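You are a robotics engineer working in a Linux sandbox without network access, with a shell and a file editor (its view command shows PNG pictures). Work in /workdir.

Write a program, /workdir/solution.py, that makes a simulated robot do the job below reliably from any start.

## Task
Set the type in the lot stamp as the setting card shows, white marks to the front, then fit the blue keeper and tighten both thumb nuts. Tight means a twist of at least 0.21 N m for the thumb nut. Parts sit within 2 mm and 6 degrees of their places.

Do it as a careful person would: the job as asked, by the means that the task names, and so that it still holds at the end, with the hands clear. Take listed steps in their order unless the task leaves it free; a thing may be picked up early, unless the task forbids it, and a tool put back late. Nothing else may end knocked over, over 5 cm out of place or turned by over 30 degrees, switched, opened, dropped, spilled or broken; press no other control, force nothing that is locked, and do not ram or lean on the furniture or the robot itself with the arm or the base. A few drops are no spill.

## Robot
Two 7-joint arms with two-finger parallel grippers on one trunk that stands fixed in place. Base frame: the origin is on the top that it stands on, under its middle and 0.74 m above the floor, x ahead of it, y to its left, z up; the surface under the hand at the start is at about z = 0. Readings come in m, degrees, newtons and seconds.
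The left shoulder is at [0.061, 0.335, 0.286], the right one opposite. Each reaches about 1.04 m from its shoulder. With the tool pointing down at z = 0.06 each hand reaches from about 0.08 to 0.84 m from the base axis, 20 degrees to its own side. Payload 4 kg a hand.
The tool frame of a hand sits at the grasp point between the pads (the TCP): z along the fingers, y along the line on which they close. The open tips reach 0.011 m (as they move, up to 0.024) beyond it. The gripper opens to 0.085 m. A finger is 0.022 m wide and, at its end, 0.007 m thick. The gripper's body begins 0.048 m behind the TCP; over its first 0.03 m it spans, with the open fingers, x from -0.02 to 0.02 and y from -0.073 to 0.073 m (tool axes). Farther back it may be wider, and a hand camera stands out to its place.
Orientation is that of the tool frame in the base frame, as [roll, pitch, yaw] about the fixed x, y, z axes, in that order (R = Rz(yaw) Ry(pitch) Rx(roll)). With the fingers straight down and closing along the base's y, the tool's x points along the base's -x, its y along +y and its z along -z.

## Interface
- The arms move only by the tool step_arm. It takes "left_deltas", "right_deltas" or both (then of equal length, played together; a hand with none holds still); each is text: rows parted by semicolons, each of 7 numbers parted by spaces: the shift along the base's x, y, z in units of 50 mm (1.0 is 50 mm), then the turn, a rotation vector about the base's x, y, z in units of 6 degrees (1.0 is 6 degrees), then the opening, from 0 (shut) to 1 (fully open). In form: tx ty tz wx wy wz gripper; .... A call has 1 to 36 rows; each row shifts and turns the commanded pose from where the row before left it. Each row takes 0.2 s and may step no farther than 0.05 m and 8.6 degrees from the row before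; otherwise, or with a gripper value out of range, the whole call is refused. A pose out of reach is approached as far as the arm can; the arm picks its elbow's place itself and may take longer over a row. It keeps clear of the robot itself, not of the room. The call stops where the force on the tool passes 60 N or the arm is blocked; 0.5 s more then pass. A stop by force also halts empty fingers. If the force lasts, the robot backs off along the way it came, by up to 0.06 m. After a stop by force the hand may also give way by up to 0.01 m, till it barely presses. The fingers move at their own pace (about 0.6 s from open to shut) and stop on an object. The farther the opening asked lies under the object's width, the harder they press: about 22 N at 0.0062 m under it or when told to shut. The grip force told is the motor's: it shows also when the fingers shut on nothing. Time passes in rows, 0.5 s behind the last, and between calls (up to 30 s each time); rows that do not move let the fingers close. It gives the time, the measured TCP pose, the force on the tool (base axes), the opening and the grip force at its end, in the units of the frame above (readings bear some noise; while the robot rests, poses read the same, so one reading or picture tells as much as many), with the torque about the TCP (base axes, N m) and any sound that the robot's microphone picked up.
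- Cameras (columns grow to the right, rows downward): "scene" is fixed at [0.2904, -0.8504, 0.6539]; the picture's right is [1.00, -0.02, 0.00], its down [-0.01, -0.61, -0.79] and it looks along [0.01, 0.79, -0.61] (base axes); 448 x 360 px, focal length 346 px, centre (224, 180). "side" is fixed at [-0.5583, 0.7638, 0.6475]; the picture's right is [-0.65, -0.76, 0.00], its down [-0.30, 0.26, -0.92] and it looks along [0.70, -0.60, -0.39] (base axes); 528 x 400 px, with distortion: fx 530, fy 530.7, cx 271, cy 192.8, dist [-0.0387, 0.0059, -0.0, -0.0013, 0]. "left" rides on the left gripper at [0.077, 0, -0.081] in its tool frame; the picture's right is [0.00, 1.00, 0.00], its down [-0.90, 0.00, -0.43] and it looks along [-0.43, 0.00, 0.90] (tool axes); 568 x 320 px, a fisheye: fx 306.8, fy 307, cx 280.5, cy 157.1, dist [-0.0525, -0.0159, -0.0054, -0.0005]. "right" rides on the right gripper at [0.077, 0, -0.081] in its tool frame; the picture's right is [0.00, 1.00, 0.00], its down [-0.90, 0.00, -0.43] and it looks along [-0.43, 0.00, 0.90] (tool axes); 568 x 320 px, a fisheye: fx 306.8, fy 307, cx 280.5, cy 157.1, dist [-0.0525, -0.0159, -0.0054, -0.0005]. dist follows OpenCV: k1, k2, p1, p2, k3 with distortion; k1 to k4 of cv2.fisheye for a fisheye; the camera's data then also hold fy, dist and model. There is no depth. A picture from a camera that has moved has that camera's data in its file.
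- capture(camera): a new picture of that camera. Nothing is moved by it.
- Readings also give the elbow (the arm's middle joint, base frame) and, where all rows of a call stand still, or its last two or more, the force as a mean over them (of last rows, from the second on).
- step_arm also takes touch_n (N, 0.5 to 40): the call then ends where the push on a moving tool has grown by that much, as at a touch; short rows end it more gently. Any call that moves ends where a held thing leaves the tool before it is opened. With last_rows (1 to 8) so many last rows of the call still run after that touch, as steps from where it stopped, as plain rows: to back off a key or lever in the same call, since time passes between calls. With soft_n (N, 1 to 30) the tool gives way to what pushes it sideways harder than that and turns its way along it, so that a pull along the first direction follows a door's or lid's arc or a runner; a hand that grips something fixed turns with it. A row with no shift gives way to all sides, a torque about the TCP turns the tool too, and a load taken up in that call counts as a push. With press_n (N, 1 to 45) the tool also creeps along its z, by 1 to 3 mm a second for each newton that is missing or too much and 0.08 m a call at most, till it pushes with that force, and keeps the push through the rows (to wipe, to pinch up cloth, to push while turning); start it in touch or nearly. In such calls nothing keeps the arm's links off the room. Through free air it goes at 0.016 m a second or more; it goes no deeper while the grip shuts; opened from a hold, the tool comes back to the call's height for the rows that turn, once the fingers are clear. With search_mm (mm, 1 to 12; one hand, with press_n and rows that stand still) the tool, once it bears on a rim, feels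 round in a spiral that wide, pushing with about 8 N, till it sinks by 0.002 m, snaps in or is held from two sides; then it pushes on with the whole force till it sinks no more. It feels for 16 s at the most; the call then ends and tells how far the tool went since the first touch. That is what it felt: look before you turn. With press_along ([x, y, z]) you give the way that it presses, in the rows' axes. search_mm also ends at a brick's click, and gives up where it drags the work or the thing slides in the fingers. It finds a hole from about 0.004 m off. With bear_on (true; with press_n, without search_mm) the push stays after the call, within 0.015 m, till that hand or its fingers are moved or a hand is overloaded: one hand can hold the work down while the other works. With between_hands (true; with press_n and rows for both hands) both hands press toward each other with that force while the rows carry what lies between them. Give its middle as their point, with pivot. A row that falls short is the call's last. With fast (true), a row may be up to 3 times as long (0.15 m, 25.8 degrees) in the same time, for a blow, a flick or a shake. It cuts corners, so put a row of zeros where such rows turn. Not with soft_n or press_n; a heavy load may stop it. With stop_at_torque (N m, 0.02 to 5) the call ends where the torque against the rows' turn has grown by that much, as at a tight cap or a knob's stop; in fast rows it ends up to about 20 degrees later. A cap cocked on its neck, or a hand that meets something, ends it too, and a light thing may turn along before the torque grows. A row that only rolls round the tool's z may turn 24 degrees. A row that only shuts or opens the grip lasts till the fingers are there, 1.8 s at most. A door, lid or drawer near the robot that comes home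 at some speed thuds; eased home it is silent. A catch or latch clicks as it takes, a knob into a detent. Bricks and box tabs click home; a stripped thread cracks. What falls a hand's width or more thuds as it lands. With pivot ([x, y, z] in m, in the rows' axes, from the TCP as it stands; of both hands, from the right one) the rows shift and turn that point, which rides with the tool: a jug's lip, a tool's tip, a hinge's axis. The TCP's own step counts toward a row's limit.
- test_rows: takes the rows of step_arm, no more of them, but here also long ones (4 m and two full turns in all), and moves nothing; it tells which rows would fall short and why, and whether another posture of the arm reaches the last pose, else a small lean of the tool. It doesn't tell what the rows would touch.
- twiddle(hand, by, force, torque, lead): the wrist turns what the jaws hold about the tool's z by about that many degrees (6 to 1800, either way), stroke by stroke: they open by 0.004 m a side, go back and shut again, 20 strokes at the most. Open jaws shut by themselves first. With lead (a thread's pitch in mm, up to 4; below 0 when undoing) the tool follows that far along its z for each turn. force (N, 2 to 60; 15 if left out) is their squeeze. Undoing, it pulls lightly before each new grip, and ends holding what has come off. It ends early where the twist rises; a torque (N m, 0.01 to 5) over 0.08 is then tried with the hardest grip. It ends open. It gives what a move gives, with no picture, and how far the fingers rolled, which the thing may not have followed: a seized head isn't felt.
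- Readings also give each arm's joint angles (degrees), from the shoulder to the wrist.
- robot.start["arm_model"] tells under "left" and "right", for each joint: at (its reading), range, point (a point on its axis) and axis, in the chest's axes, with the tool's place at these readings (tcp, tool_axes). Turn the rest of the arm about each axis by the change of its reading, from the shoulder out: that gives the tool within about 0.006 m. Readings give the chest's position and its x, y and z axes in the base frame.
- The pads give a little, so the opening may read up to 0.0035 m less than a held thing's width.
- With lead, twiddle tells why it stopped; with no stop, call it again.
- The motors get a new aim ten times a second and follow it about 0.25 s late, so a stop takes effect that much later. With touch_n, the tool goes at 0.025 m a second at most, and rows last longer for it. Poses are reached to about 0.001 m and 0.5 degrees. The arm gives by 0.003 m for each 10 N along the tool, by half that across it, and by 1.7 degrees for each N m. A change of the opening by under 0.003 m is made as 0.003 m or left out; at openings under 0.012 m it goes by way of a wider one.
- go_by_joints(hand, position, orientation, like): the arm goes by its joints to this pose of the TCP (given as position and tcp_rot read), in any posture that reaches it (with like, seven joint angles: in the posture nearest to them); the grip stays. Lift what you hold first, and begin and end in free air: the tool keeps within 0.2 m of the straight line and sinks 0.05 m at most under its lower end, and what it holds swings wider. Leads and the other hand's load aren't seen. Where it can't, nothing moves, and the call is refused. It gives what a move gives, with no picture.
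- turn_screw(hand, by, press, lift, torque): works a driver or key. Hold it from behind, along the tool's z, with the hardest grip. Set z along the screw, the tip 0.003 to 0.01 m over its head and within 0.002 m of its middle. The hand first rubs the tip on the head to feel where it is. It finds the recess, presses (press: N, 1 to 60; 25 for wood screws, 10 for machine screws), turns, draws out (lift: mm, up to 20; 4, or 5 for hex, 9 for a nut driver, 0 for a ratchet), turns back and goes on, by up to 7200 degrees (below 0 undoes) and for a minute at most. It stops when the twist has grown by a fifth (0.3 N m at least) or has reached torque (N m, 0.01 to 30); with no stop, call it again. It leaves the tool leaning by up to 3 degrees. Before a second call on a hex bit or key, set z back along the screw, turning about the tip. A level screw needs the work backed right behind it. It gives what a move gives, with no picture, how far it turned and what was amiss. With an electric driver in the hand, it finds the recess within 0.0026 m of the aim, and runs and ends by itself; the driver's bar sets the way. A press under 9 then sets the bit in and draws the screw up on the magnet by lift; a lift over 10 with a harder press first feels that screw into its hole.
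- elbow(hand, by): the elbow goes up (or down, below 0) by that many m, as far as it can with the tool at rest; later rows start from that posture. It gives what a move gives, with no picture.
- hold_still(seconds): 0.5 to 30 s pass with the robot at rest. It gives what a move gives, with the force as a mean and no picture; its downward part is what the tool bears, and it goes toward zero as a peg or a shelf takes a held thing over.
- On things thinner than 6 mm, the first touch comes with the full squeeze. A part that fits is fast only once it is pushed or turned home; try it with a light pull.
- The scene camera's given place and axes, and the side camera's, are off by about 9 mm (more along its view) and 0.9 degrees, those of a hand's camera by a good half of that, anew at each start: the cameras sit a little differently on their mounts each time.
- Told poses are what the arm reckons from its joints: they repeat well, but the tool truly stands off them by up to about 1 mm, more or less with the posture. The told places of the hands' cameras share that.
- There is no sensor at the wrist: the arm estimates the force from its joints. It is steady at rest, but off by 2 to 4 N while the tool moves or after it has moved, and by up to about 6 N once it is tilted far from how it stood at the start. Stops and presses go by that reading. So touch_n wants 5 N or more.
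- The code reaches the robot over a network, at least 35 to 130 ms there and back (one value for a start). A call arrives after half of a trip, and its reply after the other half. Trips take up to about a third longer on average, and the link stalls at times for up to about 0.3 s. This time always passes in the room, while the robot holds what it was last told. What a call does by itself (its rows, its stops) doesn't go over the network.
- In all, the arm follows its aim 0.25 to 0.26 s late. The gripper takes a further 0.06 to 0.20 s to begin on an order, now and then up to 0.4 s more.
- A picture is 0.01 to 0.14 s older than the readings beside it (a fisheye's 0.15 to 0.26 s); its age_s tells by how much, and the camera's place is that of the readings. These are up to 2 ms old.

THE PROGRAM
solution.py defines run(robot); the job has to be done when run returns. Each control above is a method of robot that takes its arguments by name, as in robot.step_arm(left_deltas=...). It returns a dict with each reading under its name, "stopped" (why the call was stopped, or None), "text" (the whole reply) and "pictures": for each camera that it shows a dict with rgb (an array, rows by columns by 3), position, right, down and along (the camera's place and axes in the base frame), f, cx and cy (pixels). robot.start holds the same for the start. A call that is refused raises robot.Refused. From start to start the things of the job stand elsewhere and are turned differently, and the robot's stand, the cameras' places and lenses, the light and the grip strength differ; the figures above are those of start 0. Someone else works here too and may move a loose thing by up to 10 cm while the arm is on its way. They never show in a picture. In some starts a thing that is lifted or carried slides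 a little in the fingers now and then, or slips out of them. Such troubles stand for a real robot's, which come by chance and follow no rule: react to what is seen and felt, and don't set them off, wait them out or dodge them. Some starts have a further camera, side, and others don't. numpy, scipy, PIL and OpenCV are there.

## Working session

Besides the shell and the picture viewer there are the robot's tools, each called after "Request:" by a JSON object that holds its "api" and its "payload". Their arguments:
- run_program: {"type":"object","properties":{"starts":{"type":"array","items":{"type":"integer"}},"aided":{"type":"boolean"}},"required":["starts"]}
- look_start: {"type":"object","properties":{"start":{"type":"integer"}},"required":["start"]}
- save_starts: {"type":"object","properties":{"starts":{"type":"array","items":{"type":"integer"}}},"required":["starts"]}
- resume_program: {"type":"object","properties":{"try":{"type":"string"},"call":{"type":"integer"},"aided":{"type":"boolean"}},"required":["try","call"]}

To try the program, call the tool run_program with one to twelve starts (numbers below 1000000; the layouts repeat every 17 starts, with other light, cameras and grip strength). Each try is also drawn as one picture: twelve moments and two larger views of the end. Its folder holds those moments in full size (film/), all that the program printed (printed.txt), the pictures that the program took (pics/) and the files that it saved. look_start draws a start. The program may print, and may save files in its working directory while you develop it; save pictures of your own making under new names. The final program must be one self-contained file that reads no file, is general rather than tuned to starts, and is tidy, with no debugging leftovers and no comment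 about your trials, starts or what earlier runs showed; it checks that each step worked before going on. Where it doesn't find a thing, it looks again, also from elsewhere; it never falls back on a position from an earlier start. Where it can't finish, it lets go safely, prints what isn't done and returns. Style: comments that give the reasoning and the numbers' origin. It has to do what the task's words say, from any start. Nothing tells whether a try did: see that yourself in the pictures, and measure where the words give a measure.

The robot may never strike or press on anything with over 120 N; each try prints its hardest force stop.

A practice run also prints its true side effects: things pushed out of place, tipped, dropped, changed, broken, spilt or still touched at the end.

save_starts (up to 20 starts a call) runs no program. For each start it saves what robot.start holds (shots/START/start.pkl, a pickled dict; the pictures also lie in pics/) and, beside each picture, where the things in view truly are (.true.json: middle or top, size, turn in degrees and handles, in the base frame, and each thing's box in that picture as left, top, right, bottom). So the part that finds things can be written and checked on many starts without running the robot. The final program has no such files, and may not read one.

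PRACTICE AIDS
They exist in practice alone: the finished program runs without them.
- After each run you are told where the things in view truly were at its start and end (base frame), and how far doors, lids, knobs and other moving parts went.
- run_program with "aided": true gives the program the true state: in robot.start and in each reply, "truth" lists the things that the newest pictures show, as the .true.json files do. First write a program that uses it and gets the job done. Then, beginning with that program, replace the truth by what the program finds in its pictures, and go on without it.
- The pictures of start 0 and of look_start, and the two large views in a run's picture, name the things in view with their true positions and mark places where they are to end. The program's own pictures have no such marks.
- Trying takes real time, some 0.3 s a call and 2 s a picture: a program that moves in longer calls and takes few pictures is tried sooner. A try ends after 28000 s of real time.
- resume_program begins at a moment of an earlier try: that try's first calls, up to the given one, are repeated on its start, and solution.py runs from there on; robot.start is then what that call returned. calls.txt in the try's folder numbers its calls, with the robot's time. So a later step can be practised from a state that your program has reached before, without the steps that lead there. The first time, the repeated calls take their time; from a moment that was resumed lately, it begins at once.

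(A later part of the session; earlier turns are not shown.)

```bash
cd /workdir && cat src/00* src/10*
```

```text
"""Set the lot stamp: type and spacers as the card shows, then keeper and thumb nuts."""

import collections
import functools
import itertools

import cv2
import numpy as np
from numpy.linalg import norm
from scipy.optimize import linear_sum_assignment
from scipy.spatial.transform import Rotation


class Trouble(Exception):
    """A step did not work; the caller may try another way."""


# --------------------------------------------------------------------------
# Poses: 4 x 4 matrices, lengths in metres, angles in degrees
# --------------------------------------------------------------------------

X, Y, Z = np.eye(3)


def pose(position=(0, 0, 0), rotation=np.eye(3)):
    result = np.eye(4)
    result[:3, :3], result[:3, 3] = rotation, position
    return result


def shift(x=0.0, y=0.0, z=0.0):
    return pose((x, y, z))


def rotation_of(vector):
    return cv2.Rodrigues(np.asarray(vector, float))[0]


def turn(axis, degrees):
    return pose(rotation=rotation_of(np.radians(degrees) * np.asarray(axis, float)))


def nudge(six):
    """The pose made of a shift and a rotation vector (radians)."""
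    return pose(six[:3], rotation_of(six[3:6]))


def inverse(frame):
    return pose(-frame[:3, 3] @ frame[:3, :3], frame[:3, :3].T)


def carry(frame, points):
    """Points given in a frame, expressed in that frame's parent."""
    return np.asarray(points, float) @ frame[:3, :3].T + frame[:3, 3]


def difference(start, end):
    """Shift and rotation vector, in the parent's axes, that lead from start to end."""
    spin = Rotation.from_matrix(end[:3, :3] @ start[:3, :3].T).as_rotvec()
    return end[:3, 3] - start[:3, 3], spin


def advance(start, move, spin):
    return pose(start[:3, 3] + move, rotation_of(spin) @ start[:3, :3])


def between(start, end, stride, swing):
    """Poses on the straight way to end, at most stride metres and swing degrees apart."""
    move, spin = difference(start, end)
    count = int(np.ceil(max(norm(move) / stride, np.degrees(norm(spin)) / swing, 1e-6)))
    return [advance(start, move * k / count, spin * k / count) for k in range(1, count + 1)]


def levelled(frame, z=0.0):
    """The upright pose at height z with this frame's place and heading."""
    return flat(*frame[:2, 3], heading(frame), z)


def at_height(frame, z):
    return shift(z=z - frame[2, 3]) @ frame


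def heading(frame):
    return np.degrees(np.arctan2(frame[1, 0], frame[0, 0]))


def lean(frame):
    """Angle between a frame's z and the vertical."""
    return np.degrees(np.arccos(np.clip(frame[2, 2], -1, 1)))


def flat(x, y, yaw=0.0, z=0.0):
    return shift(x, y, z) @ turn(Z, yaw)


def apart(one, other):
    return norm(one[:3, 3] - other[:3, 3])


# Turns an upright frame into a tool that points down, its camera on the +x side.
DOWN = turn(X, 180)


class Shape:
    """A rigid thing: solids that collide and hide, and edges that pictures show."""

    def __init__(self, boxes=(), posts=(), lines=(), rings=(), spacing=0.003):
        """boxes: (low corner, high corner); posts: upright cylinders (x, y, radius,
        bottom, top); lines: (end, end); rings: level circles (x, y, z, radius)."""
        self.boxes = [(np.array(low, float), np.array(high, float)) for low, high in boxes]
        self.posts = list(posts)
        points, tangents = [np.zeros((0, 3))], [np.zeros((0, 3))]
        for a, b in lines:
            a, b = np.array(a, float), np.array(b, float)
            length = norm(b - a)
            # Stay off the corners, where two edges blur into one another.
            end = min(0.0015 / length, 0.5)
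            steps = np.linspace(end, 1 - end, max(1, round(length / spacing)))
            points.append(a + steps[:, None] * (b - a))
            tangents.append(np.tile((b - a) / length, (len(steps), 1)))
        for x, y, z, radius in rings:
            angle = np.linspace(0, 2 * np.pi, max(12, round(6.3 * radius / spacing)), False)
            cos, sin = np.cos(angle), np.sin(angle)
            points.append(np.column_stack([x + radius * cos, y + radius * sin, z + 0 * cos]))
            tangents.append(np.column_stack([-sin, cos, 0 * cos]))
        self.points, self.tangents = np.vstack(points), np.vstack(tangents)
        self.hulls = self.solids()
        self.corners = np.vstack(self.hulls)
        self.middle = (self.corners.min(0) + self.corners.max(0)) / 2
        self.radius = norm(self.corners - self.middle, axis=1).max()

    def core(self):
        """Points that lie over 2.5 mm deep inside the solids."""
        low, high = self.corners.min(0) + 0.003, self.corners.max(0) - 0.003
        grid = np.array(list(itertools.product(*map(np.arange, low, high, [0.0035] * 3))))
        return grid[self.distance(grid) < -0.0025]

    def distance(self, points):
        """Signed distance of points (own frame) from the solids."""
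        best = np.full(points.shape[:-1], np.inf)
        gaps = [np.maximum(low - points, points - high) for low, high in self.boxes]
        for x, y, radius, bottom, top in self.posts:
            outward = np.hypot(points[..., 0] - x, points[..., 1] - y) - radius
            upward = np.maximum(bottom - points[..., 2], points[..., 2] - top)
            gaps.append(np.stack([outward, upward], -1))
        for gap in gaps:
            outside = norm(np.maximum(gap, 0), axis=-1)
            best = np.minimum(best, outside + np.minimum(gap.max(-1), 0))
        return best

    def hides(self, eye, points, grow):
        """Which points (own frame) lie behind the solids, grown by so much, seen from eye."""
        ray = points - eye + 1e-12
        hidden = np.zeros(len(points), bool)
        for low, high in self.boxes:
            a, b = (low - grow - eye) / ray, (high + grow - eye) / ray
            enter, leave = np.minimum(a, b).max(1), np.maximum(a, b).min(1)
            hidden |= (enter < leave) & (enter < 1) & (leave > 0)
        for x, y, radius, bottom, top in self.posts:
            offset = eye[:2] - (x, y)
            square = (ray[:, :2] ** 2).sum(1)
            middle = -(ray[:, :2] @ offset) / square
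            half = np.sqrt(np.maximum(
                middle ** 2 - (offset @ offset - (radius + grow) ** 2) / square, 0))
            a, b = (bottom - grow - eye[2]) / ray[:, 2], (top + grow - eye[2]) / ray[:, 2]
            enter = np.maximum(middle - half, np.minimum(a, b))
            leave = np.minimum(middle + half, np.maximum(a, b))
            hidden |= (enter < leave) & (enter < 1) & (leave > 0)
        return hidden

    def solids(self):
        """For each solid, points whose convex hull it is."""
        circle = np.linspace(0, 2 * np.pi, 16, False)
        return ([np.array(list(itertools.product(*zip(low, high)))) for low, high in self.boxes]
                + [np.array([(x + radius * np.cos(a), y + radius * np.sin(a), z)
                             for a in circle for z in (bottom, top)])
                   for x, y, radius, bottom, top in self.posts])


def block(length, width, bottom, top, x=0.0, y=0.0):
    return (x - length / 2, y - width / 2, bottom), (x + length / 2, y + width / 2, top)


def rectangle(length, width, z, x=0.0, y=0.0):
    corners = [(x + a * length / 2, y + b * width / 2, z)
               for a, b in ((-1, -1), (1, -1), (1, 1), (-1, 1))]
    return list(zip(corners, corners[1:] + corners[:1]))


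def uprights(length, width, bottom, top):
    return [((x, y, bottom), (x, y, top))
            for x in (-length / 2, length / 2) for y in (-width / 2, width / 2)]


# --------------------------------------------------------------------------
# The parts. Their sizes were measured by fitting these outlines to hand-camera
# pictures. Each frame has its origin under the part's middle, x along the row
# of type from pocket 1 to pocket 12, y to the back and z up.
# --------------------------------------------------------------------------

CHASE_TOP, BOSS_TOP, STUD_TOP, POCKET_FLOOR = 0.0326, 0.046, 0.066, 0.020
POCKETS = (np.arange(12) - 5.5) * 0.017
STUDS = (-0.122, 0.122)
CHASE_SOLIDS = dict(
    boxes=[block(0.280, 0.056, 0, CHASE_TOP)],
    posts=[post for x in STUDS
           for post in ((x, 0, 0.0125, 0, BOSS_TOP), (x, 0, 0.004, 0, STUD_TOP))])
CHASE_OUTLINE = Shape(**CHASE_SOLIDS, lines=rectangle(0.280, 0.056, CHASE_TOP), spacing=0.004)
FULL_CHASE = Shape(**CHASE_SOLIDS, lines=rectangle(0.280, 0.056, CHASE_TOP),
                   rings=[(x, 0, *ring) for x in STUDS
                          for ring in ((BOSS_TOP, 0.0125), (STUD_TOP, 0.004))])
CHASE = Shape(
    **CHASE_SOLIDS,
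    lines=rectangle(0.280, 0.056, CHASE_TOP)
    + [line for x in POCKETS for line in rectangle(0.0148, 0.0208, CHASE_TOP, x)],
    rings=[(x, 0, BOSS_TOP, 0.0125) for x in STUDS])

SHANK = (0.014, 0.020, 0.026)       # of type and spacers: along the row, across it, height
HEAD_WIDTH = 0.015


def slug(height):
    """A piece of type or a spacer: a shank with two shoulders and a narrower head."""
    thick, wide, shoulder = SHANK
    half = [(wide / 2, 0), (wide / 2, shoulder), (HEAD_WIDTH / 2, shoulder),
            (HEAD_WIDTH / 2, height)]
    profile = half + [(-y, z) for y, z in half[::-1]]
    lines = [((-thick / 2, y, z), (thick / 2, y, z)) for y, z in profile]
    lines += [((x, *a), (x, *b)) for a, b in zip(profile, profile[1:] + profile[:1])
              for x in (-thick / 2, thick / 2)]
    return Shape([block(thick, wide, 0, shoulder), block(thick, HEAD_WIDTH, 0, height)],
                 lines=lines, spacing=0.0015)


TYPE_HEIGHT, SPACER_HEIGHT = 0.038, 0.034
TYPE, SPACER = slug(TYPE_HEIGHT), slug(SPACER_HEIGHT)

HOLDER_FLOOR, HOLDER_TOP = 0.008, 0.016
HOLDER_SEATS = (np.arange(5) - 2) * 0.042
HOLDER = Shape([block(0.206, 0.040, 0, HOLDER_TOP)], spacing=0.004,
               lines=rectangle(0.206, 0.040, HOLDER_TOP) + rectangle(0.206, 0.040, 0))

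KEEPER_WIDTH, KEEPER_THICK = 0.044, 0.008
KEEPER = Shape(
    [block(0.276, 0.0135, 0, KEEPER_THICK, y=y) for y in (-0.01525, 0.01525)]
    + [block(0.0345, KEEPER_WIDTH, 0, KEEPER_THICK, x=x) for x in (-0.12075, 0.12075)],
    lines=[line for z in (0, KEEPER_THICK)
           for line in rectangle(0.276, KEEPER_WIDTH, z) + rectangle(0.207, 0.017, z)],
    rings=[(x, 0, KEEPER_THICK, 0.0052) for x in STUDS])

NUT_WIDTH, NUT_HEIGHT = 0.028, 0.016
NUT = Shape(posts=[(0, 0, NUT_WIDTH / 2, 0, NUT_HEIGHT)], spacing=0.002,
            rings=[(0, 0, z, r) for z in (0, NUT_HEIGHT) for r in (0.0134, 0.0049)])

# The heights at which a part can rest flat: bench, holder, chase and the tops of set type.
LEVELS = np.array([0, HOLDER_FLOOR, HOLDER_TOP, POCKET_FLOOR, CHASE_TOP, BOSS_TOP,
                   BOSS_TOP + KEEPER_THICK, POCKET_FLOOR + TYPE_HEIGHT + 0.001])

# The card leans back by 30 degrees. Its frame has its origin in the middle of the lower
# edge, y up the sheet and z out of it; the solid takes in the prop behind it.
CARD_STANCE = shift(z=0.0057) @ turn(X, 60)
CELLS, CELL_SIZE = (np.arange(12) - 5.5) * 0.0327, (0.0305, 0.044)
FRONT_ROW, MIRRORED_ROW = 0.081, 0.177
CARD = Shape([block(0.420, 0.306, -0.17, 0, y=0.147)], spacing=0.008,
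             lines=rectangle(0.420, 0.300, 0, y=0.150)
             + rectangle(0.390, CELL_SIZE[1], 0, y=FRONT_ROW)
             + rectangle(0.390, CELL_SIZE[1], 0, y=MIRRORED_ROW))


class Thing:
    """A shape at a pose in the base frame."""

    def __init__(self, shape, frame, name=""):
        self.shape, self.frame, self.name = shape, frame, name
        self.glyph = None       # of a piece of type: its sign, as the card prints it,
        self.tumbled = False    # and whether its front has yet to be found again

    @property
    def middle(self):
        return carry(self.frame, self.shape.middle)

    def distance(self, points):
        return self.shape.distance(carry(inverse(self.frame), points))

    def hides(self, eye, points, grow):
        back = inverse(self.frame)
        return self.shape.hides(carry(back, eye), carry(back, points), grow)


# --------------------------------------------------------------------------
# The gripper, in its tool frame
# --------------------------------------------------------------------------

FULL_OPENING = 0.085


def tip_reach(opening):
    """How far the fingertips reach past the TCP: 11 mm when open, 24 mm when shut,
    on the arc of a 62 mm link."""
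    return 0.024 - 0.062 + np.sqrt(0.062 ** 2 - (opening / 2 - 0.0045) ** 2)


def finger_boxes(opening):
    """Pad, finger back and linkage on either side, as (low corner, high corner)."""
    tip, gap = tip_reach(opening), opening / 2
    one_side = [((-0.011, gap, tip - 0.038), (0.011, gap + 0.007, tip)),
                ((-0.008, gap + 0.004, tip - 0.040), (0.008, gap + 0.014, tip - 0.012)),
                ((-0.018, gap, -0.060), (0.018, gap + 0.036, tip - 0.034))]
    return one_side + [((low[0], -high[1], low[2]), (high[0], -low[1], high[2]))
                       for low, high in one_side]


def box_points(low, high, spacing):
    """Points all over a box's surface."""
    axes = [np.linspace(a, b, int(np.ceil((b - a) / spacing)) + 1) for a, b in zip(low, high)]
    grid = np.array(list(itertools.product(*axes)))
    return grid[(np.isclose(grid, low) | np.isclose(grid, high)).any(1)]


# The rest of the hand, as the side camera shows it, with about 5 mm to spare: knuckle
# housing, camera block, cable block, the wrist's own camera and the wrist.
HAND_BODY = np.vstack(
    [box_points(low, high, 0.013) for low, high in (
        ((-0.025, -0.065, -0.080), (0.025, 0.065, -0.045)),
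        ((0.050, -0.025, -0.122), (0.107, 0.025, -0.072)),
        ((-0.063, -0.020, -0.125), (-0.040, 0.020, -0.070)),
        ((0.040, -0.050, -0.175), (0.085, 0.050, -0.135)))]
    + [[(0.048 * np.cos(a), 0.048 * np.sin(a), z) for a in np.linspace(0, 2 * np.pi, 20, False)]
       for z in np.r_[-0.31:-0.2:0.03, -0.19:-0.07:0.014]])


@functools.lru_cache
def hand_points(opening):
    """Points over the whole hand; close together on the pads, which work in tight places."""
    boxes = finger_boxes(opening)
    return np.vstack([box_points(low, high, spacing)
                      for (low, high), spacing in zip(boxes, (0.0056, 0.008, 0.013) * 2)]
                     + [HAND_BODY])
```

```bash
cd /workdir && cat src/20*
```

```text
# --------------------------------------------------------------------------
# Pictures and outline fitting
# --------------------------------------------------------------------------

# Colours as log(red / green) + i log(blue / green), less the same for the bench's mat:
# that takes out both the light's strength and the camera's cast. Medians over many pictures.
GREY, WOOD, BRASS, BLUE = 0.18 + 0.14j, 0.39 - 0.09j, 0.38 - 0.52j, -0.15 + 0.32j
COLOURS = {TYPE: GREY, SPACER: BRASS, NUT: BRASS, KEEPER: BLUE}


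def camera_pose(picture):
    axes = np.column_stack([picture["right"], picture["down"], picture["along"]])
    left, _, right = np.linalg.svd(axes)
    return pose(picture["position"], left @ right)


class View:
    """One picture of a hand camera, with the state of that hand."""

    def __init__(self, picture, arm, opening):
        self.rgb = np.asarray(picture["rgb"], np.float32)
        self.arm, self.opening = arm, opening
        self.told = camera_pose(picture)
        self.tool = self.told @ inverse(arm.mount)
        self.focal = np.array([picture["f"], picture.get("fy", picture["f"])])
        self.centre = np.array([picture["cx"], picture["cy"]])
        self.warp = np.r_[np.asarray(picture["dist"])[3::-1], 1.0]
        self.clear = self.clear_pixels()
        red, green, blue = cv2.split(np.log(cv2.GaussianBlur(self.rgb, (0, 0), 0.8) + 4))
        tint = red - green + 1j * (blue - green)
        # The mat is the bright one of the green things; the wall behind it is a dark green.
        mat = (tint.real < -0.12) & (tint.imag < -0.02) & (self.clear > 0)
        mat = mat & (green > np.percentile(green[mat], 80) - 0.5) if mat.any() else self.clear > 0
        self.tint = tint - np.median(tint.real[mat]) - 1j * np.median(tint.imag[mat])
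        self.light = green - np.median(green[mat])

    @property
    def camera(self):
        return self.told @ self.arm.mount_error

    @property
    def eye(self):
        return self.camera[:3, 3]

    def project(self, points, camera=None):
        """Pixels of points in the base frame, by OpenCV's fisheye model."""
        local = carry(inverse(self.camera if camera is None else camera), points)
        radius = np.hypot(local[..., 0], local[..., 1]) + 1e-12
        # Beyond 80 degrees the model's polynomial would fold back into the picture.
        angle = np.minimum(np.arctan2(radius, local[..., 2]), 1.4)
        scale = angle * np.polyval(self.warp, angle ** 2) / radius
        return self.centre + self.focal * local[..., :2] * scale[..., None]

    def rays(self, pixels):
        """Unit directions in the base frame of pixels."""
        offset = (np.asarray(pixels, float) - self.centre) / self.focal
        radius = norm(offset, axis=-1) + 1e-12
        angle = radius
        for _ in range(8):
            angle = np.minimum(radius / np.polyval(self.warp, angle ** 2), 1.4)
        local = np.concatenate([offset * (np.sin(angle) / radius)[..., None],
                                np.cos(angle)[..., None]], -1)
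        return local @ self.camera[:3, :3].T

    def on_level(self, pixels, z):
        """Where the pixels' rays meet the level plane at height z."""
        rays = self.rays(pixels)
        return self.eye + rays * ((z - self.eye[2]) / np.minimum(rays[..., 2], -1e-3))[..., None]

    def clear_pixels(self):
        """1 where the picture shows the room: not the fingers, the rim or the dark corners."""
        rows, columns = self.rgb.shape[:2]
        mask = np.zeros((rows, columns), np.float32)
        cv2.circle(mask, (round(self.centre[0]), round(self.centre[1])), 290, 1, -1)
        mask[:3], mask[-3:], mask[:, :3], mask[:, -3:] = 0, 0, 0, 0
        grow = self.arm.mount_doubt
        for low, high in finger_boxes(self.opening):
            corners = Shape([(np.array(low) - grow, np.array(high) + grow)]).corners
            pixels = self.project(carry(self.tool, corners)).round().astype(np.int32)
            cv2.fillConvexPoly(mask, cv2.convexHull(pixels), 0)
        return mask

    def shows(self, colour):
        """For each pixel, from -1 if it is not of that colour to 1 if it is; 0 if hidden."""
        ratio = self.tint / colour
        # Brass and wood lie 40 degrees of hue apart; paper, steel and type all count as grey.
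        share = np.clip(1.2 * ratio.real, 0, 1) * (
            np.abs(np.angle(ratio)) < np.radians(30 if colour == GREY else 20))
        return ((2 * share - 1) * self.clear).astype(np.float32)

    def sees(self, points, others=()):
        """Which points are in the clear part of the picture and behind none of the others."""
        seen = sample(self.clear, self.project(points), cv2.INTER_NEAREST) > 0
        for other in others:
            seen &= ~other.hides(self.eye, points, 0.0008)
        return seen

    def paint(self, points, image=None):
        return sample(self.rgb if image is None else image, self.project(points))


def sample(image, pixels, method=cv2.INTER_LINEAR):
    """An image's values at an array of (column, row) pixels; 0 outside it."""
    pixels = np.asarray(pixels, np.float32)
    count = pixels.size // 2
    # OpenCV takes a map of at most 32767 rows and columns.
    table = np.zeros((count // 1024 + 1, 1024, 2), np.float32)
    table.reshape(-1, 2)[:count] = pixels.reshape(-1, 2)
    values = cv2.remap(image, table, None, method)
    values = values.reshape(-1, *image.shape[2:])[:count]
    return values.reshape(*pixels.shape[:-1], *image.shape[2:])


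class Edges:
    """The edges of a thing as found in one view, within reach pixels of where they should be."""

    def __init__(self, view, shape, frame, reach, others=()):
        points = carry(frame, shape.points)
        seen = view.sees(points, others)
        seen &= ~Thing(shape, frame).hides(view.eye, points, -0.0001)
        points, tangents = points[seen], shape.tangents[seen] @ frame[:3, :3].T
        pixels = view.project(points)
        along = view.project(points + 1e-4 * tangents) - pixels
        along /= norm(along, axis=1, keepdims=True) + 1e-12
        normal = np.column_stack([-along[:, 1], along[:, 0]])

        # The colour profile across each edge, averaged over 4 px along it against the grain.
        steps = np.arange(-reach - 1, reach + 1.01, 0.25)
        across = pixels[:, None] + steps[None, :, None] * normal[:, None]
        profile = np.mean([sample(view.rgb, across + k * along[:, None], cv2.INTER_CUBIC)
                           for k in (-1.5, -0.5, 0.5, 1.5)], 0)
        slope, steps = norm(profile[:, 4:] - profile[:, :-4], axis=2), steps[2:-2]
        peaks = np.zeros_like(slope)
        peaks[:, 1:-1] = (slope[:, 1:-1] >= slope[:, :-2]) & (slope[:, 1:-1] > slope[:, 2:])
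        # The strongest step wins, with a leaning to the nearer ones.
        merit = slope * peaks * np.exp(-0.5 * (steps / (0.8 * reach)) ** 2)
        index, best = np.arange(len(points)), np.clip(merit.argmax(1), 1, len(steps) - 2)
        before, top, after = (slope[index, best + k] for k in (-1, 0, 1))
        vertex = np.clip(0.5 * (before - after) / (before - 2 * top + after - 1e-9), -1, 1)
        offset = steps[best] + 0.25 * vertex
        found = (top > 7) & (peaks[index, best] > 0)    # grain makes steps of up to 7 levels

        self.view, self.expected = view, len(points)
        self.points, self.normal = shape.points[seen][found], normal[found]
        self.pixels = pixels[found] + offset[found, None] * self.normal

    def errors(self, frame, camera=None):
        pixels = self.view.project(carry(frame, self.points), camera)
        return ((pixels - self.pixels) * self.normal).sum(1)


def adjust(errors, values, spread, scale):
    """Robust least squares. spread is each value's prior deviation from 0 (0 keeps it fixed);
    errors much above scale pixels count as wrong matches."""
    values, spread = np.array(values, float), np.asarray(spread, float)
    free = np.flatnonzero(spread > 0)
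    for _ in range(4):
        base = errors(values)
        slopes = np.column_stack([(errors(values + 1e-6 * np.eye(len(values))[k]) - base) / 1e-6
                                  for k in free])
        weighted = slopes.T / (1 + (base / scale) ** 2)
        prior = 1 / spread[free] ** 2
        values[free] -= np.linalg.solve(weighted @ slopes + np.diag(prior),
                                        weighted @ base + prior * values[free])
    return values


def loose(x=0.0, y=0.0, z=0.0, roll=0.0, pitch=0.0, yaw=0.0):
    """How far a pose may be off, along and about three axes (metres, degrees)."""
    return np.r_[x, y, z, np.radians([roll, pitch, yaw])]


def support_of(errors, found):
    """The share of the visible edge points that lie within a pixel of an edge in the pictures."""
    return (np.abs(errors) < 1).sum() / max(sum(edges.expected for edges in found), 20)


def fit(shape, frame, views, spread, reaches=(4, 2.5, 1.5, 1.5), others=(), pivot=None):
    """Move a shape onto its edges in the views, about a pivot (a pose; its own frame if left
    out). Gives the new frame and its support."""
    pivot = frame if pivot is None else pivot
    local, change = inverse(pivot) @ frame, np.zeros(6)
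    for reach in reaches:
        found = [Edges(view, shape, pivot @ nudge(change) @ local, reach, others)
                 for view in views]

        def errors(values):
            moved = pivot @ nudge(values) @ local
            return np.concatenate([edges.errors(moved) for edges in found])

        change = adjust(errors, change, spread, reach / 4)
    return pivot @ nudge(change) @ local, support_of(errors(change), found)


def calibrate(arm, chase, views, others):
    """Find how the arm's camera truly sits on its mount, together with the chase's pose,
    from views of the chase from several sides. Gives that pose and the fit's support."""
    # The mount is told to about 5 mm and half a degree; twice that leaves it free.
    spread = np.r_[loose(0.010, 0.010, 0.015, 1, 1, 1), loose(0.02, 0.02, 0.0002, 0, 0, 5)]
    stages = [(CHASE_OUTLINE, 10), (CHASE_OUTLINE, 5), (CHASE, 3), (CHASE, 2), (CHASE, 1.5)]

    def errors(values):
        return np.concatenate([edges.errors(chase @ nudge(values[6:]),
                                            edges.view.told @ nudge(values)) for edges in found])

    # From over half a pocket off the fit settles on the wrong pockets, so it gets nine starts.
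    results = []
    for offset in itertools.product((0, -0.008, 0.008), (0, -0.008, 0.008), [0]):
        drift = np.mean([view.told[:3, :3] @ offset for view in views], 0) @ chase[:3, :3]
        values = np.r_[offset, 0, 0, 0, drift[:2], 0, 0, 0, 0]
        for shape, reach in stages:
            arm.mount_error = nudge(values)
            found = [Edges(view, shape, chase @ nudge(values[6:]), reach, others)
                     for view in views]
            values = adjust(errors, values, spread, reach / 4)
        results.append((support_of(errors(values), found), values))
    support, values = max(results, key=lambda result: result[0])
    arm.mount_error = nudge(values)
    return chase @ nudge(values[6:]), support


def find_bars(views, colour, size, level, yaws=range(0, 180, 3), open_back=False):
    """Flat rectangles of a colour and size (length, width) at a level, the clearest first,
    as (contrast, frame); contrast is 1 for a whole one with other colours all round it.
    With open_back the colour may go on behind the rectangle."""
    cell, rim = 0.004, 0.016
    (length, width), origin = size, np.array([-0.2, -0.9])
    grid = origin + cell * np.stack(np.meshgrid(np.arange(300), np.arange(450)), -1)
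    points = np.dstack([grid, np.full(grid.shape[:2], level)])
    total, weight = 0, 0.1
    for view in views:
        # Steep, near views are sharper, and less is hidden in them.
        trust = norm(points - view.eye, axis=2) ** -4
        total = total + trust * view.paint(points, view.shows(colour))
        weight = weight + trust * view.paint(points, view.clear)
    plan = (total / weight).astype(np.float32)

    steps = cell * np.arange(-round(length / cell / 2) - 8, round(length / cell / 2) + 9)
    offsets = steps[None] + 1j * steps[:, None]
    contrasts = []
    for yaw in yaws:
        local = offsets * np.exp(-1j * np.radians(yaw))
        outside = np.maximum(np.abs(local.real) - length / 2, np.abs(local.imag) - width / 2)
        inside = np.clip(0.5 - outside / cell, 0, 1)
        ring = (outside > cell) & (outside < rim + cell) & ((local.imag < 0) | (not open_back))
        contrasts.append(cv2.filter2D(plan, -1, inside / inside.sum() - ring / ring.sum()) / 2)
    best, angle = np.max(contrasts, 0), np.argmax(contrasts, 0)
    bars = []
    while best.max() > 0.3 and len(bars) < 6:
        peak = np.unravel_index(best.argmax(), best.shape)
        bars.append((best[peak], flat(*grid[peak], yaws[angle[peak]])))
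        local = np.abs(carry(inverse(bars[-1][1]), points))
        best[(local[..., 0] < 0.8 * length) & (local[..., 1] < width)] = 0
    return bars


def appearance(view, shape, known):
    """For each pixel, from 0 to 1, how much it looks like a part of this shape that is none of
    the known ones."""
    image = np.maximum(view.shows(COLOURS[shape]), 0)
    if shape is TYPE:
        # Steel is as grey, but type is always darker than what it lies on, once its white
        # signs are taken out: they are up to 3 mm or 5 px wide.
        dark = -cv2.morphologyEx(view.light, cv2.MORPH_OPEN, np.ones((5, 5)))
        image = np.clip(0.6 * dark + 0.4 * np.maximum(image, dark - 0.5), 0, 1) * view.clear
    for thing in known:
        if COLOURS.get(thing.shape) == COLOURS[shape]:
            outline = cv2.convexHull(view.project(carry(thing.frame, thing.shape.corners))
                                     .round().astype(np.int32))
            cv2.fillConvexPoly(image, outline, 0)
            cv2.polylines(image, [outline], True, 0, 2)
    return image


def blobs(views, images, points, others):
    """At each point, how clearly the images show a patch of a small part's size there."""
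    total, count = 0, 0.4
    for view, image in zip(views, images):
        scale = view.focal[0] / view.eye[2]
        fine, coarse = (cv2.GaussianBlur(image, (0, 0), size * scale) for size in (0.005, 0.014))
        trust = view.sees(points, others) * (view.eye[2] / norm(points - view.eye, axis=1)) ** 2
        total, count = total + trust * view.paint(points, fine - coarse), count + trust
    return total / count


def lattice(middle, reach, step, levels):
    steps = np.arange(-reach, reach + step / 2, step)
    return np.stack(np.meshgrid(middle[0] + steps, middle[1] + steps, levels), -1).reshape(-1, 3)


def match(shape, frame, moves, views, images):
    """For the shape at frame shifted by each of the moves, by how much the images are
    stronger within its silhouette than just outside, times the root of its area (in metres):
    a silhouette that is too large then does as badly as one that is too small."""
    cover = 0
    middle = carry(frame, shape.middle)
    for view, image in zip(views, images):
        scale = view.focal[0] / norm(middle - view.eye)
        centre, places = view.project(middle), view.project(middle + moves)
        half = int(1.3 * scale * shape.radius) + 7
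        margin = int(np.abs(places - centre).max()) + 2
        stencil = np.zeros((2 * half + 1,) * 2, np.float32)
        for hull in shape.hulls:
            pixels = (view.project(carry(frame, hull)) - centre + half) * 16
            cv2.fillConvexPoly(stencil, cv2.convexHull(pixels.astype(np.int32)), 1, shift=4)
        ring = cv2.dilate(stencil, np.ones((9, 9))) - stencil
        stencil = (stencil / stencil.sum() - ring / ring.sum()) * np.sqrt(stencil.sum())
        window = cv2.getRectSubPix(image, (2 * (half + margin) + 1,) * 2, tuple(centre))
        overlap = cv2.matchTemplate(window, stencil, cv2.TM_CCORR)
        cover = cover + sample(overlap, places - centre + margin) / scale / len(views)
    return cover


def stances(shape):
    """The turns in which a part may come to rest, and whether it then needs a prop."""
    if shape is KEEPER:
        # One end on a stud tilts it by 14 degrees; its heading is roughly known.
        return [(turn(Z, yaw) @ turn(Y, pitch) @ turn(X, roll), bool(pitch or roll))
                for yaw in (-4, -2, 0, 2, 4) for pitch in range(-16, 17, 4)
                for roll in range(-60, 61, 15)]
    if shape is NUT:
        attitudes = [(0, X, 0), *itertools.product((20, 40, 65, 90), [X], range(0, 360, 30))]
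    else:
        attitudes = [*itertools.product((0, 180), [X], range(0, 180, 15)), *itertools.product(
            (15, 35, 55, 72, 90, 108, 130, 155), (X, Y), range(0, 360, 15))]
    return [(turn(Z, yaw) @ turn(axis, tilt), tilt % 90 > 0) for tilt, axis, yaw in attitudes]


def is_sunk(part, known):
    """Whether a part would be inside another thing. Chase and holders are open down the middle."""
    for thing in known:
        local = carry(inverse(thing.frame) @ part.frame, part.shape.core)
        solid = (np.abs(local[:, 1]) > SHANK[1] / 2) | (thing.shape not in (CHASE, HOLDER))
        if (solid & (thing.shape.distance(local) < 0)).any():
            return True
    return False


def recognise(shapes, place, views, known):
    """The part near a place (a pose) that best explains the views; how clearly it stands out
    in them (0 to 1); and the support of its outline."""
    images = [appearance(view, shapes[0], known) for view in views]
    reach = 0.03 if KEEPER in shapes else 0.01
    if KEEPER not in shapes:
        points = lattice(place[:2, 3], 0.024, 0.003, np.arange(0.006, 0.08, 0.003))
        place = pose(points[blobs(views, images, points, ()).argmax()])
    trials = {False: [], True: []}
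    for shape in shapes:
        for attitude, propped in stances(shape):
            frame = place @ attitude @ shift(*-shape.middle)
            bottom = carry(frame, shape.corners)[:, 2].min()
            # Unpropped, it lies on one of the level tops that there are.
            heights = reach * np.linspace(-1.2, 1.2, 13) if propped else LEVELS - bottom
            heights = heights[(np.abs(heights) < 2 * reach) & (heights > -bottom - 0.002)]
            if not len(heights):
                continue
            moves = lattice((0, 0), reach, reach / 10, heights)
            cover = match(shape, frame, moves, views, images)
            for height in [moves[cover.argmax(), 2]] if propped else heights:
                best = np.where(moves[:, 2] == height, cover, -1).argmax()
                trials[propped].append((cover[best], Thing(shape, pose(moves[best]) @ frame)))
    results = []
    for propped, found in trials.items():
        spread = loose(0.004, 0.004, 0.003, 10, 10, 10) if propped else loose(0.004, 0.004, yaw=10)
        parts = (part for _, part in sorted(found, key=lambda trial: -trial[0]))
        for part in itertools.islice((part for part in parts if not is_sunk(part, known)), 12):
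            part.frame, support = fit(part.shape, part.frame, views, spread, others=known,
                                      pivot=pose(part.middle))
            # The small parts show about as much as a square of 25 mm.
            cover = match(part.shape, part.frame, np.zeros((1, 3)), views, images)[0] / 0.025
            results.append((part, cover, support, propped))
    most = max([0.1] + [result[1] for result in results])
    # A propped pose has more freedom to fit by chance, so it must do clearly better.
    return max(results, key=lambda r: 2 * r[1] / most + r[2] - 0.12 * r[3],
               default=(None, 0, 0))[:3]


PRINT_STEP = 0.00025    # what a pixel measures in a straightened picture of a face


def straighten(view, face, width, height, step=PRINT_STEP, image=None):
    """A flat face (a frame, z out of it) as seen from straight in front."""
    across, up = (step * (np.arange(n) - (n - 1) / 2) for n in (round(width / step),
                                                                round(height / step)))
    grid = np.stack(np.meshgrid(across, -up, [0]), -1)[:, :, 0]
    return view.paint(carry(face, grid), image)


def card_glyph(view, cell):
    """The white sign in one of the card's cells, cut to its bounds; None for a spacer's cell."""
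    size = (CELL_SIZE[0] - 0.004, CELL_SIZE[1] - 0.008, 0.0004)
    if straighten(view, cell, *size, view.shows(BRASS)).mean() > 0:
        return None
    grey = straighten(view, cell, *size).mean(2)
    dark, bright = np.percentile(grey, (20, 98))
    grey = np.clip((grey - dark) / (bright - dark + 1e-6), 0, 1).astype(np.float32)
    count, labels, stats, _ = cv2.connectedComponentsWithStats((grey > 0.5).astype(np.uint8))
    if count < 2:
        raise Trouble("a cell of the card is blank")
    x, y, width, height, _ = stats[1 + stats[1:, 4].argmax()]
    return grey[y:y + height, x:x + width]


def resemblance(glyph, frame, views):
    """How well a piece of type at frame shows a sign, -1 to 1: as the white mark on its
    front and, mirrored, as its face. Each counts by how squarely and closely it is seen."""
    total, weights = 0.0, 1e-6
    for face, sign, height in ((shift(0, -SHANK[1] / 2, 0.019) @ turn(X, 90), glyph, 0.0100),
                               (shift(z=TYPE_HEIGHT + 0.001), glyph[:, ::-1], 0.0117)):
        face = frame @ face
        for view in views:
            ray = view.eye - face[:3, 3]
            square = ray @ face[:3, 2] / norm(ray)
            if square < 0.3 or not view.sees(carry(face, 0.005 * np.array([X, -X, Y, -Y]))).all():
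                continue
            patch = straighten(view, face, 0.0155, 0.017).mean(2).astype(np.float32)
            best = -1
            for stretch in (0.8, 0.9, 1.0, 1.1):
                rows = round(height / PRINT_STEP)
                columns = min(round(stretch * rows * sign.shape[1] / sign.shape[0]), 48)
                template = np.zeros((56, 50), np.float32)
                top, left = (56 - rows) // 2, (50 - columns) // 2
                template[top:top + rows, left:left + columns] = cv2.resize(sign, (columns, rows))
                template = cv2.GaussianBlur(template, (0, 0), 1.5)
                best = max(best, cv2.matchTemplate(patch, template, cv2.TM_CCOEFF_NORMED).max())
            weight = (square / norm(ray)) ** 2
            total, weights = total + weight * best, weights + weight
    return total / weights


def find_stud(view, top):
    """Where a stud's bright top is, within 5 mm of that frame; None if it is not there.
    Against the blue keeper it shows best in red."""
    patch = np.log(straighten(view, top, 0.021, 0.021)[..., 0] + 4)
    radius = PRINT_STEP * np.hypot(*np.mgrid[-21.5:22, -21.5:22])
    # Its chamfer leaves a flat of 3.4 mm radius.
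    disc, ring = radius < 0.0032, (radius > 0.0037) & (radius < 0.0052)
    template = (disc / disc.sum() - ring / ring.sum()).astype(np.float32)
    _, contrast, _, (column, row) = cv2.minMaxLoc(cv2.matchTemplate(patch, template, cv2.TM_CCORR))
    return carry(top, PRINT_STEP * np.array([column - 20, 20 - row, 0])) if contrast > 0.3 else None


def darkness(frame, views, others):
    """How dark the flanks of a piece of type at frame are: 1 for black, 0 for the mat's
    brightness. In a picture they have under a third of that, an empty pocket over half."""
    flank = [(SHANK[0] / 2 + 0.0002, y, z) for y in (-0.005, 0, 0.005)
             for z in np.arange(0.003, 0.036, 0.004)]
    light = [np.zeros(0)]
    for view, way in itertools.product(views, (0, 180)):
        side = frame @ turn(Z, way)
        ray = view.eye - side[:3, 3]
        if ray @ side[:3, 0] > 0.25 * norm(ray):
            points = carry(side, flank)
            light.append(view.paint(points, view.light)[view.sees(points, others)])
    light = np.concatenate(light)
    return 1 - np.exp(np.median(light)) if len(light) > 5 else 1


def likeness(part, frame, views, others=()):
    """How clearly the views show the part at frame, up to 1: standing type by its sign, the
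    rest by colour, which counts double since a quarter of a part may be hole or shadow."""
    if part.shape is TYPE and lean(frame) < 25:
        return min(resemblance(part.glyph, frame, views), darkness(frame, views, others))
    points = carry(frame, part.shape.core)
    shares = np.concatenate([
        view.paint(points, view.shows(COLOURS[part.shape]))[view.sees(points, others)]
        for view in views])
    return min(2 * shares.sum() / max(len(shares), 1), 1)
```

```bash
cd /workdir && cat src/30* src/40*
```

```text
# --------------------------------------------------------------------------
# One arm: kinematics, routes and moves
# --------------------------------------------------------------------------

JOINT_MARGIN = 4.0      # degrees that a planned way keeps from every joint's end
LOW, HIGH = 0.125, 0.36  # TCP heights: a held part clears the studs; the hand clears the card
CROSSING_GAP = 0.015    # what the hand and its load keep from everything while crossing


def pointing_down(position, like):
    """The tool at position, fingers straight down and closing the same way as in like."""
    yaw = np.degrees(np.arctan2(like[1, 1], like[0, 1])) + 90
    return flat(*position[:2], yaw, position[2]) @ DOWN


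class Arm:
    def __init__(self, room, name):
        self.room, self.name = room, name
        start = room.robot.start
        model = start["arm_model"][name]
        chest = pose(start["chest position"], np.array(start["chest axes"]).T)
        self.zero = np.radians(model["at"])
        self.limits = np.radians(model["range"])
        # Near a straight wrist, joints 5 and 7 flip round and end at their stops.
        self.limits[5, 0] = np.radians(8)
        self.pivots = carry(chest, model["point"])
        self.axes = np.array(model["axis"]) @ chest[:3, :3].T
        self.axes /= norm(self.axes, axis=1, keepdims=True)
        self.rest_tool = chest @ pose(model["tcp"], np.array(model["tool_axes"]).T)
        self.foot = self.pivots[0] * (1, 1, 0)

        self.mount = inverse(self.tool) @ camera_pose(start["pictures"][name])
        self.mount_error = np.eye(4)
        self.mount_doubt = 0.008    # how far the fingers may be from their place in a picture
        self.aim = self.tool        # the commanded pose
        self.fixes = 1              # how many readings that is a mean of
        self.grip = FULL_OPENING    # the opening last asked for
        self.load = None            # the part that it holds,
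        self.hold = None            # and that part's frame in the tool's
        self.way_back = []          # from where it has stepped aside to
        self.dead_ends = []         # poses to which it has found no way
        self.calibrated = None      # whether its camera's true place was found, once tried

    def reading(self, what):
        return self.room.readings[f"{self.name}_{what}"]

    @property
    def tool(self):
        angles = Rotation.from_euler("xyz", self.reading("tcp_rot"), degrees=True)
        return pose(self.reading("position"), angles.as_matrix())

    @property
    def joints(self):
        return np.radians(self.reading("joint angles"))

    @property
    def opening(self):
        return self.reading("grip_width")

    # ---- kinematics

    def forward(self, joints):
        """The tool's pose, the Jacobian and the joints' places."""
        frame, pivots, axes = np.eye(4), [], []
        for pivot, axis, angle in zip(self.pivots, self.axes, joints - self.zero):
            pivots.append(frame[:3, :3] @ pivot + frame[:3, 3])
            axes.append(frame[:3, :3] @ axis)
            rotation = rotation_of(axis * angle)
            frame = frame @ pose(pivot - rotation @ pivot, rotation)
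        tool, pivots, axes = frame @ self.rest_tool, np.array(pivots), np.array(axes)
        return tool, np.vstack([np.cross(axes, tool[:3, 3] - pivots).T, axes.T]), pivots

    def follow(self, joints, path):
        """Joint angles along a path. The arm's controller takes the least joint motion for
        each step, and so does this; None if it loses the path."""
        trace, start = [], self.forward(joints)[0]
        for end in path:
            for goal in between(start, end, 0.05, 15):
                for _ in range(6):
                    tool, jacobian, _ = self.forward(joints)
                    error = np.concatenate(difference(tool, goal))
                    if norm(error) < 0.001:
                        break
                    joints = joints + jacobian.T @ np.linalg.solve(
                        jacobian @ jacobian.T + 1e-4 * np.eye(6), error)
                else:
                    return None
                trace.append(joints)
            start = end
        return np.array(trace)

    def margin(self, trace):
        """The least room, in degrees, that any joint has along a trace."""
        if trace is None:
            return -np.inf
        links = np.array([self.forward(joints)[2][2:6] for joints in trace[::-3]])
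        # 0.06 m: the links' radius and a little.
        if min((wall.distance(links).min() for wall in self.room.walls), default=1) < 0.06:
            return -np.inf
        # The elbow's stretched end leaves the arm stiff and slow, so it counts half.
        low, high = trace - self.limits[:, 0], self.limits[:, 1] - trace
        low[:, 3] /= 2
        return np.degrees(min(low.min(), high.min()))

    def posture(self, path):
        """Joint angles for a path's first pose from which the arm can follow the rest,
        elbow up if that will do; None if there are none."""
        wrist = carry(path[0], (0, 0, -0.31))
        shoulder = self.pivots[1]
        # The wrist's centre is 0.31 m behind the TCP; the links are 0.42 and 0.31 m long.
        for goal in path:
            if not 0.24 < norm(carry(goal, (0, 0, -0.31)) - shoulder) < 0.735:
                return None
        bearing = np.arctan2(*(wrist - shoulder)[1::-1])
        best, best_margin = None, JOINT_MARGIN
        for swivel in (0, -35, 35, -70, 70):
            seed = np.radians([0, 30, swivel, 90, 0, 60, 0.0])
            place = self.forward(seed)[2][5] - shoulder
            seed[0] = (bearing - np.arctan2(place[1], place[0])) * self.axes[0, 2]
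            # Roll the hand first, so that the other joints need not help with that.
            tool = self.forward(seed)[0]
            seed[6] = difference(tool, path[0])[1] @ self.forward(seed)[1][3:, 6]
            trace = self.follow(seed, path[:1])
            if trace is None:
                continue
            joints = (trace[-1] + np.pi) % (2 * np.pi) - np.pi
            margin = self.margin(self.follow(joints, path))
            if margin > best_margin:
                best, best_margin = joints, margin
            if best_margin > 10:
                break
        return best

    # ---- routes

    def clearance(self, poses, opening=None, ignore=(), loaded=True):
        """The least distance between the hand, at these poses, and the room's things."""
        points = hand_points(round(self.opening if opening is None else opening, 3))
        if self.load is not None and loaded:
            points = np.vstack([points, carry(self.hold, self.load.shape.points[::3])])
        return self.room.clearance(np.array([carry(p, points) for p in poses]), ignore)

    def crossings(self, start, end):
        """Ways from one raised pose to another: turning either way round, on an arc about the
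        arm's foot (which keeps the reach even) or straight, tilted or held upright."""
        closing = [np.degrees(np.arctan2(p[1, 1], p[0, 1])) for p in (start, end)]
        short = (closing[1] - closing[0] + 180) % 360 - 180
        upright = [pointing_down(p[:3, 3], p) for p in (start, end)]
        for (first, last), arc, yaw in itertools.product(
                ((start, end), upright), (True, False), (short, short - np.copysign(360, short))):
            move, spin = difference(first, pose(last[:3, 3], turn(Z, -yaw)[:3, :3] @ last[:3, :3]))
            a, b = (complex(*(p[:2, 3] - self.foot[:2])) for p in (first, last))
            count = int(max(norm(move) / 0.04, abs(yaw) / 20, np.degrees(norm(spin)) / 15)) + 1
            way = [first]
            for share in np.arange(1, count + 1) / count:
                step = advance(first, move * share, spin * share)
                step[:3, :3] = turn(Z, yaw * share)[:3, :3] @ step[:3, :3]
                if arc:
                    spot = (abs(a) + (abs(b) - abs(a)) * share) * np.exp(
                        1j * (np.angle(a) + np.angle(b / a) * share))
                    step[:2, 3] = self.foot[:2] + (spot.real, spot.imag)
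                way.append(step)
            yield [start, *way, end]

    def route(self, target, onward, margin=JOINT_MARGIN):
        """A way up, across and down to target, from which the onward poses can follow."""
        here, tested = self.tool, 0
        for height in (LOW, 0.16, 0.22, HIGH):
            up, over = (at_height(p, max(height, p[2, 3])) for p in (here, target))
            # Next to the trunk the way's ends are themselves closer than the usual gap.
            gap = np.clip(self.clearance([up, over]) - 0.002, 0.003, CROSSING_GAP)
            for way in self.crossings(up, over):
                if self.clearance(way) < gap:
                    continue
                trace = self.follow(self.joints, way + [target, *onward])
                # The first steps only leave the place where the arm already is.
                if trace is None or self.margin(trace[min(3, len(trace) - 1):]) < margin:
                    continue
                if self.passes(way + [target, *onward]):
                    return way + [target]
                tested += 1
                if tested == 5:
                    return None
        return None

    def passes(self, path):
        """Whether the robot itself finds the whole path in reach and clear of its own parts."""
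        ends = path[:1] + path[1:-6][::len(path) // 26 + 1] + path[1:][-6:]
        return "fall short" not in self.room.ask("test_rows", **self.text(self.steps(ends)))["text"]

    def travel(self, target, onward=()):
        """Go to target over the things on the bench, by way of a new posture if need be."""
        self.claim(target[:3, 3])
        way = self.route(target, onward)
        for remedy in (self.come_back, self.lift_elbow, lambda: self.new_posture(target, onward)):
            if way is None and remedy():
                way = self.route(target, onward)
        if way is None:
            self.dead_ends.append(target)
            raise Trouble(f"the {self.name} arm finds no way to {target[:3, 3].round(3)}")
        self.way_back = []
        self.go(way, stride=0.025 if self.load else 0.045)

    def claim(self, *spots):
        """Have the other arm leave room for this one to go to these spots."""
        self.room.worker = self
        for other in self.room.arms:
            if other is not self:
                other.make_way(self, [self.tool[:3, 3], *spots])

    def lift_elbow(self):
        """The elbow drifts sideways from move to move; tells whether it had to be set up."""
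        raised, swivel = np.degrees(self.joints[1:3])
        # With the upper arm near upright there is no telling which way is up for the elbow.
        if raised < 20 or not 25 < abs(swivel) < 120:
            return False
        self.call("elbow", by=0.3)
        return True

    def come_back(self):
        """Retrace the way by which the arm stepped aside; tells whether there was one."""
        way, self.way_back = self.way_back, []
        if way:
            self.claim(*(step[:3, 3] for step in way[::3]))
            self.go(way, stride=0.045, strict=False)
        return bool(way)

    def new_posture(self, target, onward):
        """Take up the posture that suits target; tells whether that could be done. It is only
        done high over the middle of the bench, where the wide swing meets nothing."""
        way = carry(self.room.chase.frame, (0, -0.12, 0)) - self.foot
        hub = self.foot + 0.42 * way / norm(way) + HIGH * Z
        goal = pointing_down(hub, target)
        joints = self.posture([target, *onward])
        if joints is None:
            return False
        trace = self.follow(joints, next(self.crossings(at_height(target, LOW), goal)))
        if trace is None:
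            return False
        self.claim(hub, target[:3, 3])
        ways = (self.route(pointing_down(hub, turn(Z, change) @ self.tool), (), margin)
                for margin in (JOINT_MARGIN, -15) for change in (0, 45, -45, 90, -90, 180))
        way = next(filter(None, ways), None)
        if way is None:
            return False
        self.go(way, stride=0.03, strict=False)
        if norm(self.tool[:3, 3] - hub) > 0.08:
            return False
        like = np.clip(trace[-1], self.limits[:, 0] + 0.1, self.limits[:, 1] - 0.1)
        angles = Rotation.from_matrix(goal[:3, :3]).as_euler("xyz", degrees=True)
        try:
            return not self.call("go_by_joints", position=hub.tolist(), orientation=angles.tolist(),
                                 like=np.degrees(like).tolist())["stopped"]
        except Trouble:
            return False

    def make_way(self, worker, spots):
        """Swing aside, high up, if the other arm needs room to reach these spots."""
        spots = [*spots, *carry(self.room.chase.frame, [(x, 0, 0) for x in STUDS])]
        lane = np.vstack([np.linspace(worker.foot, spot, 12) for spot in spots])[:, :2]

        def gap(place):
            # Each hand reaches out up to 0.11 m with its camera; 0.34 m leaves plenty.
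            return min(norm(lane - place[:2], axis=1).min(), 0.34)

        here = self.tool
        if gap(here[:3, 3]) > 0.28 and here[2, 3] > LOW:
            return
        bearing = np.degrees(np.arctan2(*(here[:3, 3] - self.foot)[1::-1]))
        # At 0.4 m the upper arm stays off the upright, where joints 1 and 3 trade places.
        places = [(carry(flat(*self.foot[:2], angle), (radius, 0, HIGH)), angle - bearing, radius)
                  for angle in range(-120, 121, 15) for radius in (0.4, 0.28)]
        places.sort(key=lambda place: (-gap(place[0]), -place[2], abs(place[1])))
        for place, swing, _ in places:
            if gap(place) < gap(here[:3, 3]) + 0.03 and here[2, 3] > HIGH - 0.05:
                return
            for change in (swing, swing + 90, swing - 90):
                target = pointing_down(place, turn(Z, change) @ here)
                way = self.clearance([target]) > 0.03 and self.route(target, ())
                if way:
                    self.way_back = way[-2::-1] + self.way_back
                    self.go(way, stride=0.045)
                    return

    # ---- moves

    def steps(self, poses):
        return [np.concatenate(difference(a, b)) for a, b in zip([self.aim, *poses], poses)]

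    def text(self, steps):
        """Steps (shift, rotation vector) as the argument that step_arm takes."""
        rows = [[*step[:3] / 0.05, *np.degrees(step[3:]) / 6, self.grip / FULL_OPENING]
                for step in steps]
        return {f"{self.name}_deltas": ";".join(" ".join(f"{v:.5f}" for v in r) for r in rows)}

    def call(self, control, **arguments):
        """One of the robot's own routines; where it leaves the commanded pose is not told."""
        reply = self.room.ask(control, hand=self.name, **arguments)
        self.aim, self.fixes = self.tool, 1
        return reply

    def play(self, steps, **options):
        """Send steps; gives the reason if the robot stopped them.

        Rows count from the commanded pose, round which the joints stick and slip by 0.3 mm.
        So that pose is kept by dead reckoning and as a running mean over the readings."""
        for first in range(0, len(steps), 36):
            batch = steps[first:first + 36]
            stopped = self.room.ask("step_arm", **self.text(batch), **options)["stopped"]
            for step in batch:
                self.aim = advance(self.aim, step[:3], step[3:])
            move, spin = difference(self.aim, self.tool)
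            if stopped or norm(move) > 0.0015 or norm(spin) > 0.02:
                self.fixes = 0
            if np.any(batch) or not self.fixes:
                self.fixes = min(self.fixes + 1, 5)
                self.aim = advance(self.aim, move / self.fixes, spin / self.fixes)
            if stopped:
                return stopped
        return None

    def line(self, path, stride, swing=8):
        """Steps along straight lines through the poses of path."""
        return self.steps([step for start, end in zip([self.aim, *path], path)
                           for step in between(start, end, stride, swing)])

    def go(self, path, stride=0.02, strict=True):
        """Through the poses of path, in free air."""
        # A reading taken under load is off by the arm's give, and so is the move after it.
        for way in (path, path[-1:]):
            stopped = self.play(self.line(way, stride))
            move, spin = difference(self.tool, path[-1])
            if stopped or norm(move) < 0.002 and norm(spin) < 0.03:
                break
        if stopped or strict and (norm(move) > 0.004 or norm(spin) > 0.04):
            raise Trouble(f"the {self.name} arm did not arrive: {stopped or 'it fell short'}")

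    def feel(self, path, force, stride=0.002):
        """Through the poses of path till the push has grown by force; tells whether it did.
        The stop comes 0.25 s late, which at 2 mm a row adds another 8 N."""
        return self.play(self.line(path, stride, 2), touch_n=force) is not None

        self.grip = opening
        self.play([np.zeros(6)] * 3)

    def look(self):
        """A picture at rest: the fisheye's are up to 0.26 s old."""
        self.room.ask("hold_still", seconds=0.6)
        picture = self.room.ask("capture", camera=self.name)["pictures"][self.name]
        return View(picture, self, self.opening)


# --------------------------------------------------------------------------
# What is known of the bench
# --------------------------------------------------------------------------

class Room:
    def __init__(self, robot):
        self.robot, self.readings = robot, dict(robot.start)
        self.walls = []         # tall things that the arm's links must miss too
        self.things = []        # the parts on the bench
        self.chase = None
        self.fitted = {}        # the parts that are in the stamp, with their frames in its frame
        self.overview = []      # pictures from high up
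        self.worker = None      # the arm that moved last
        self.arms = [Arm(self, "left"), Arm(self, "right")]
        # As the hand cameras show it: a plate on a pedestal, a mast that leans back from
        # that, and the columns that the arms stand on.
        self.trunk = Thing(Shape(
            [((-0.12, -0.03, 0.088), (0.075, 0.03, 0.109)), ((-0.3, -0.025, 0.1), (0.03, 0.025, 0.8))],
            [(0, 0, 0.049, 0, 0.09)] + [(*arm.foot[:2], 0.052, 0, 0.29) for arm in self.arms]),
            np.eye(4))

    def ask(self, control, **arguments):
        """Call the robot and keep its newest readings."""
        try:
            reply = getattr(self.robot, control)(**arguments)
        except self.robot.Refused as refusal:
            raise Trouble(f"{control} was refused: {refusal}") from None
        self.readings.update(reply)
        return reply

    def move_chase(self, frame):
        """The chase stands loose, and what is fitted goes with it."""
        self.chase.frame = frame
        for part, local in self.fitted.items():
            part.frame = frame @ local

    @property
    def obstacles(self):
        return [self.trunk, *self.walls, *self.things]

    def clearance(self, points, ignore=()):
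        """The least distance of the points from the bench and what stands on it."""
        points = points.reshape(-1, 3)
        # The bench is level and flat, so a millimetre and a half over it is as good as five.
        lowest = points[:, 2].min()
        least = lowest + 0.0036 if lowest > 0.0014 else 0.0
        least = min(least, self.trunk.distance(points).min() - 0.012)
        for wall in self.walls:
            least = min(least, wall.distance(points).min() - 0.003)
        low = points[points[:, 2] < STUD_TOP + 0.04]
        for thing in self.things:
            near = low[norm(low[:, :2] - thing.middle[:2], axis=1) < thing.shape.radius + 0.04]
            if len(near) and thing not in ignore:
                least = min(least, thing.distance(near).min())
        return least
```

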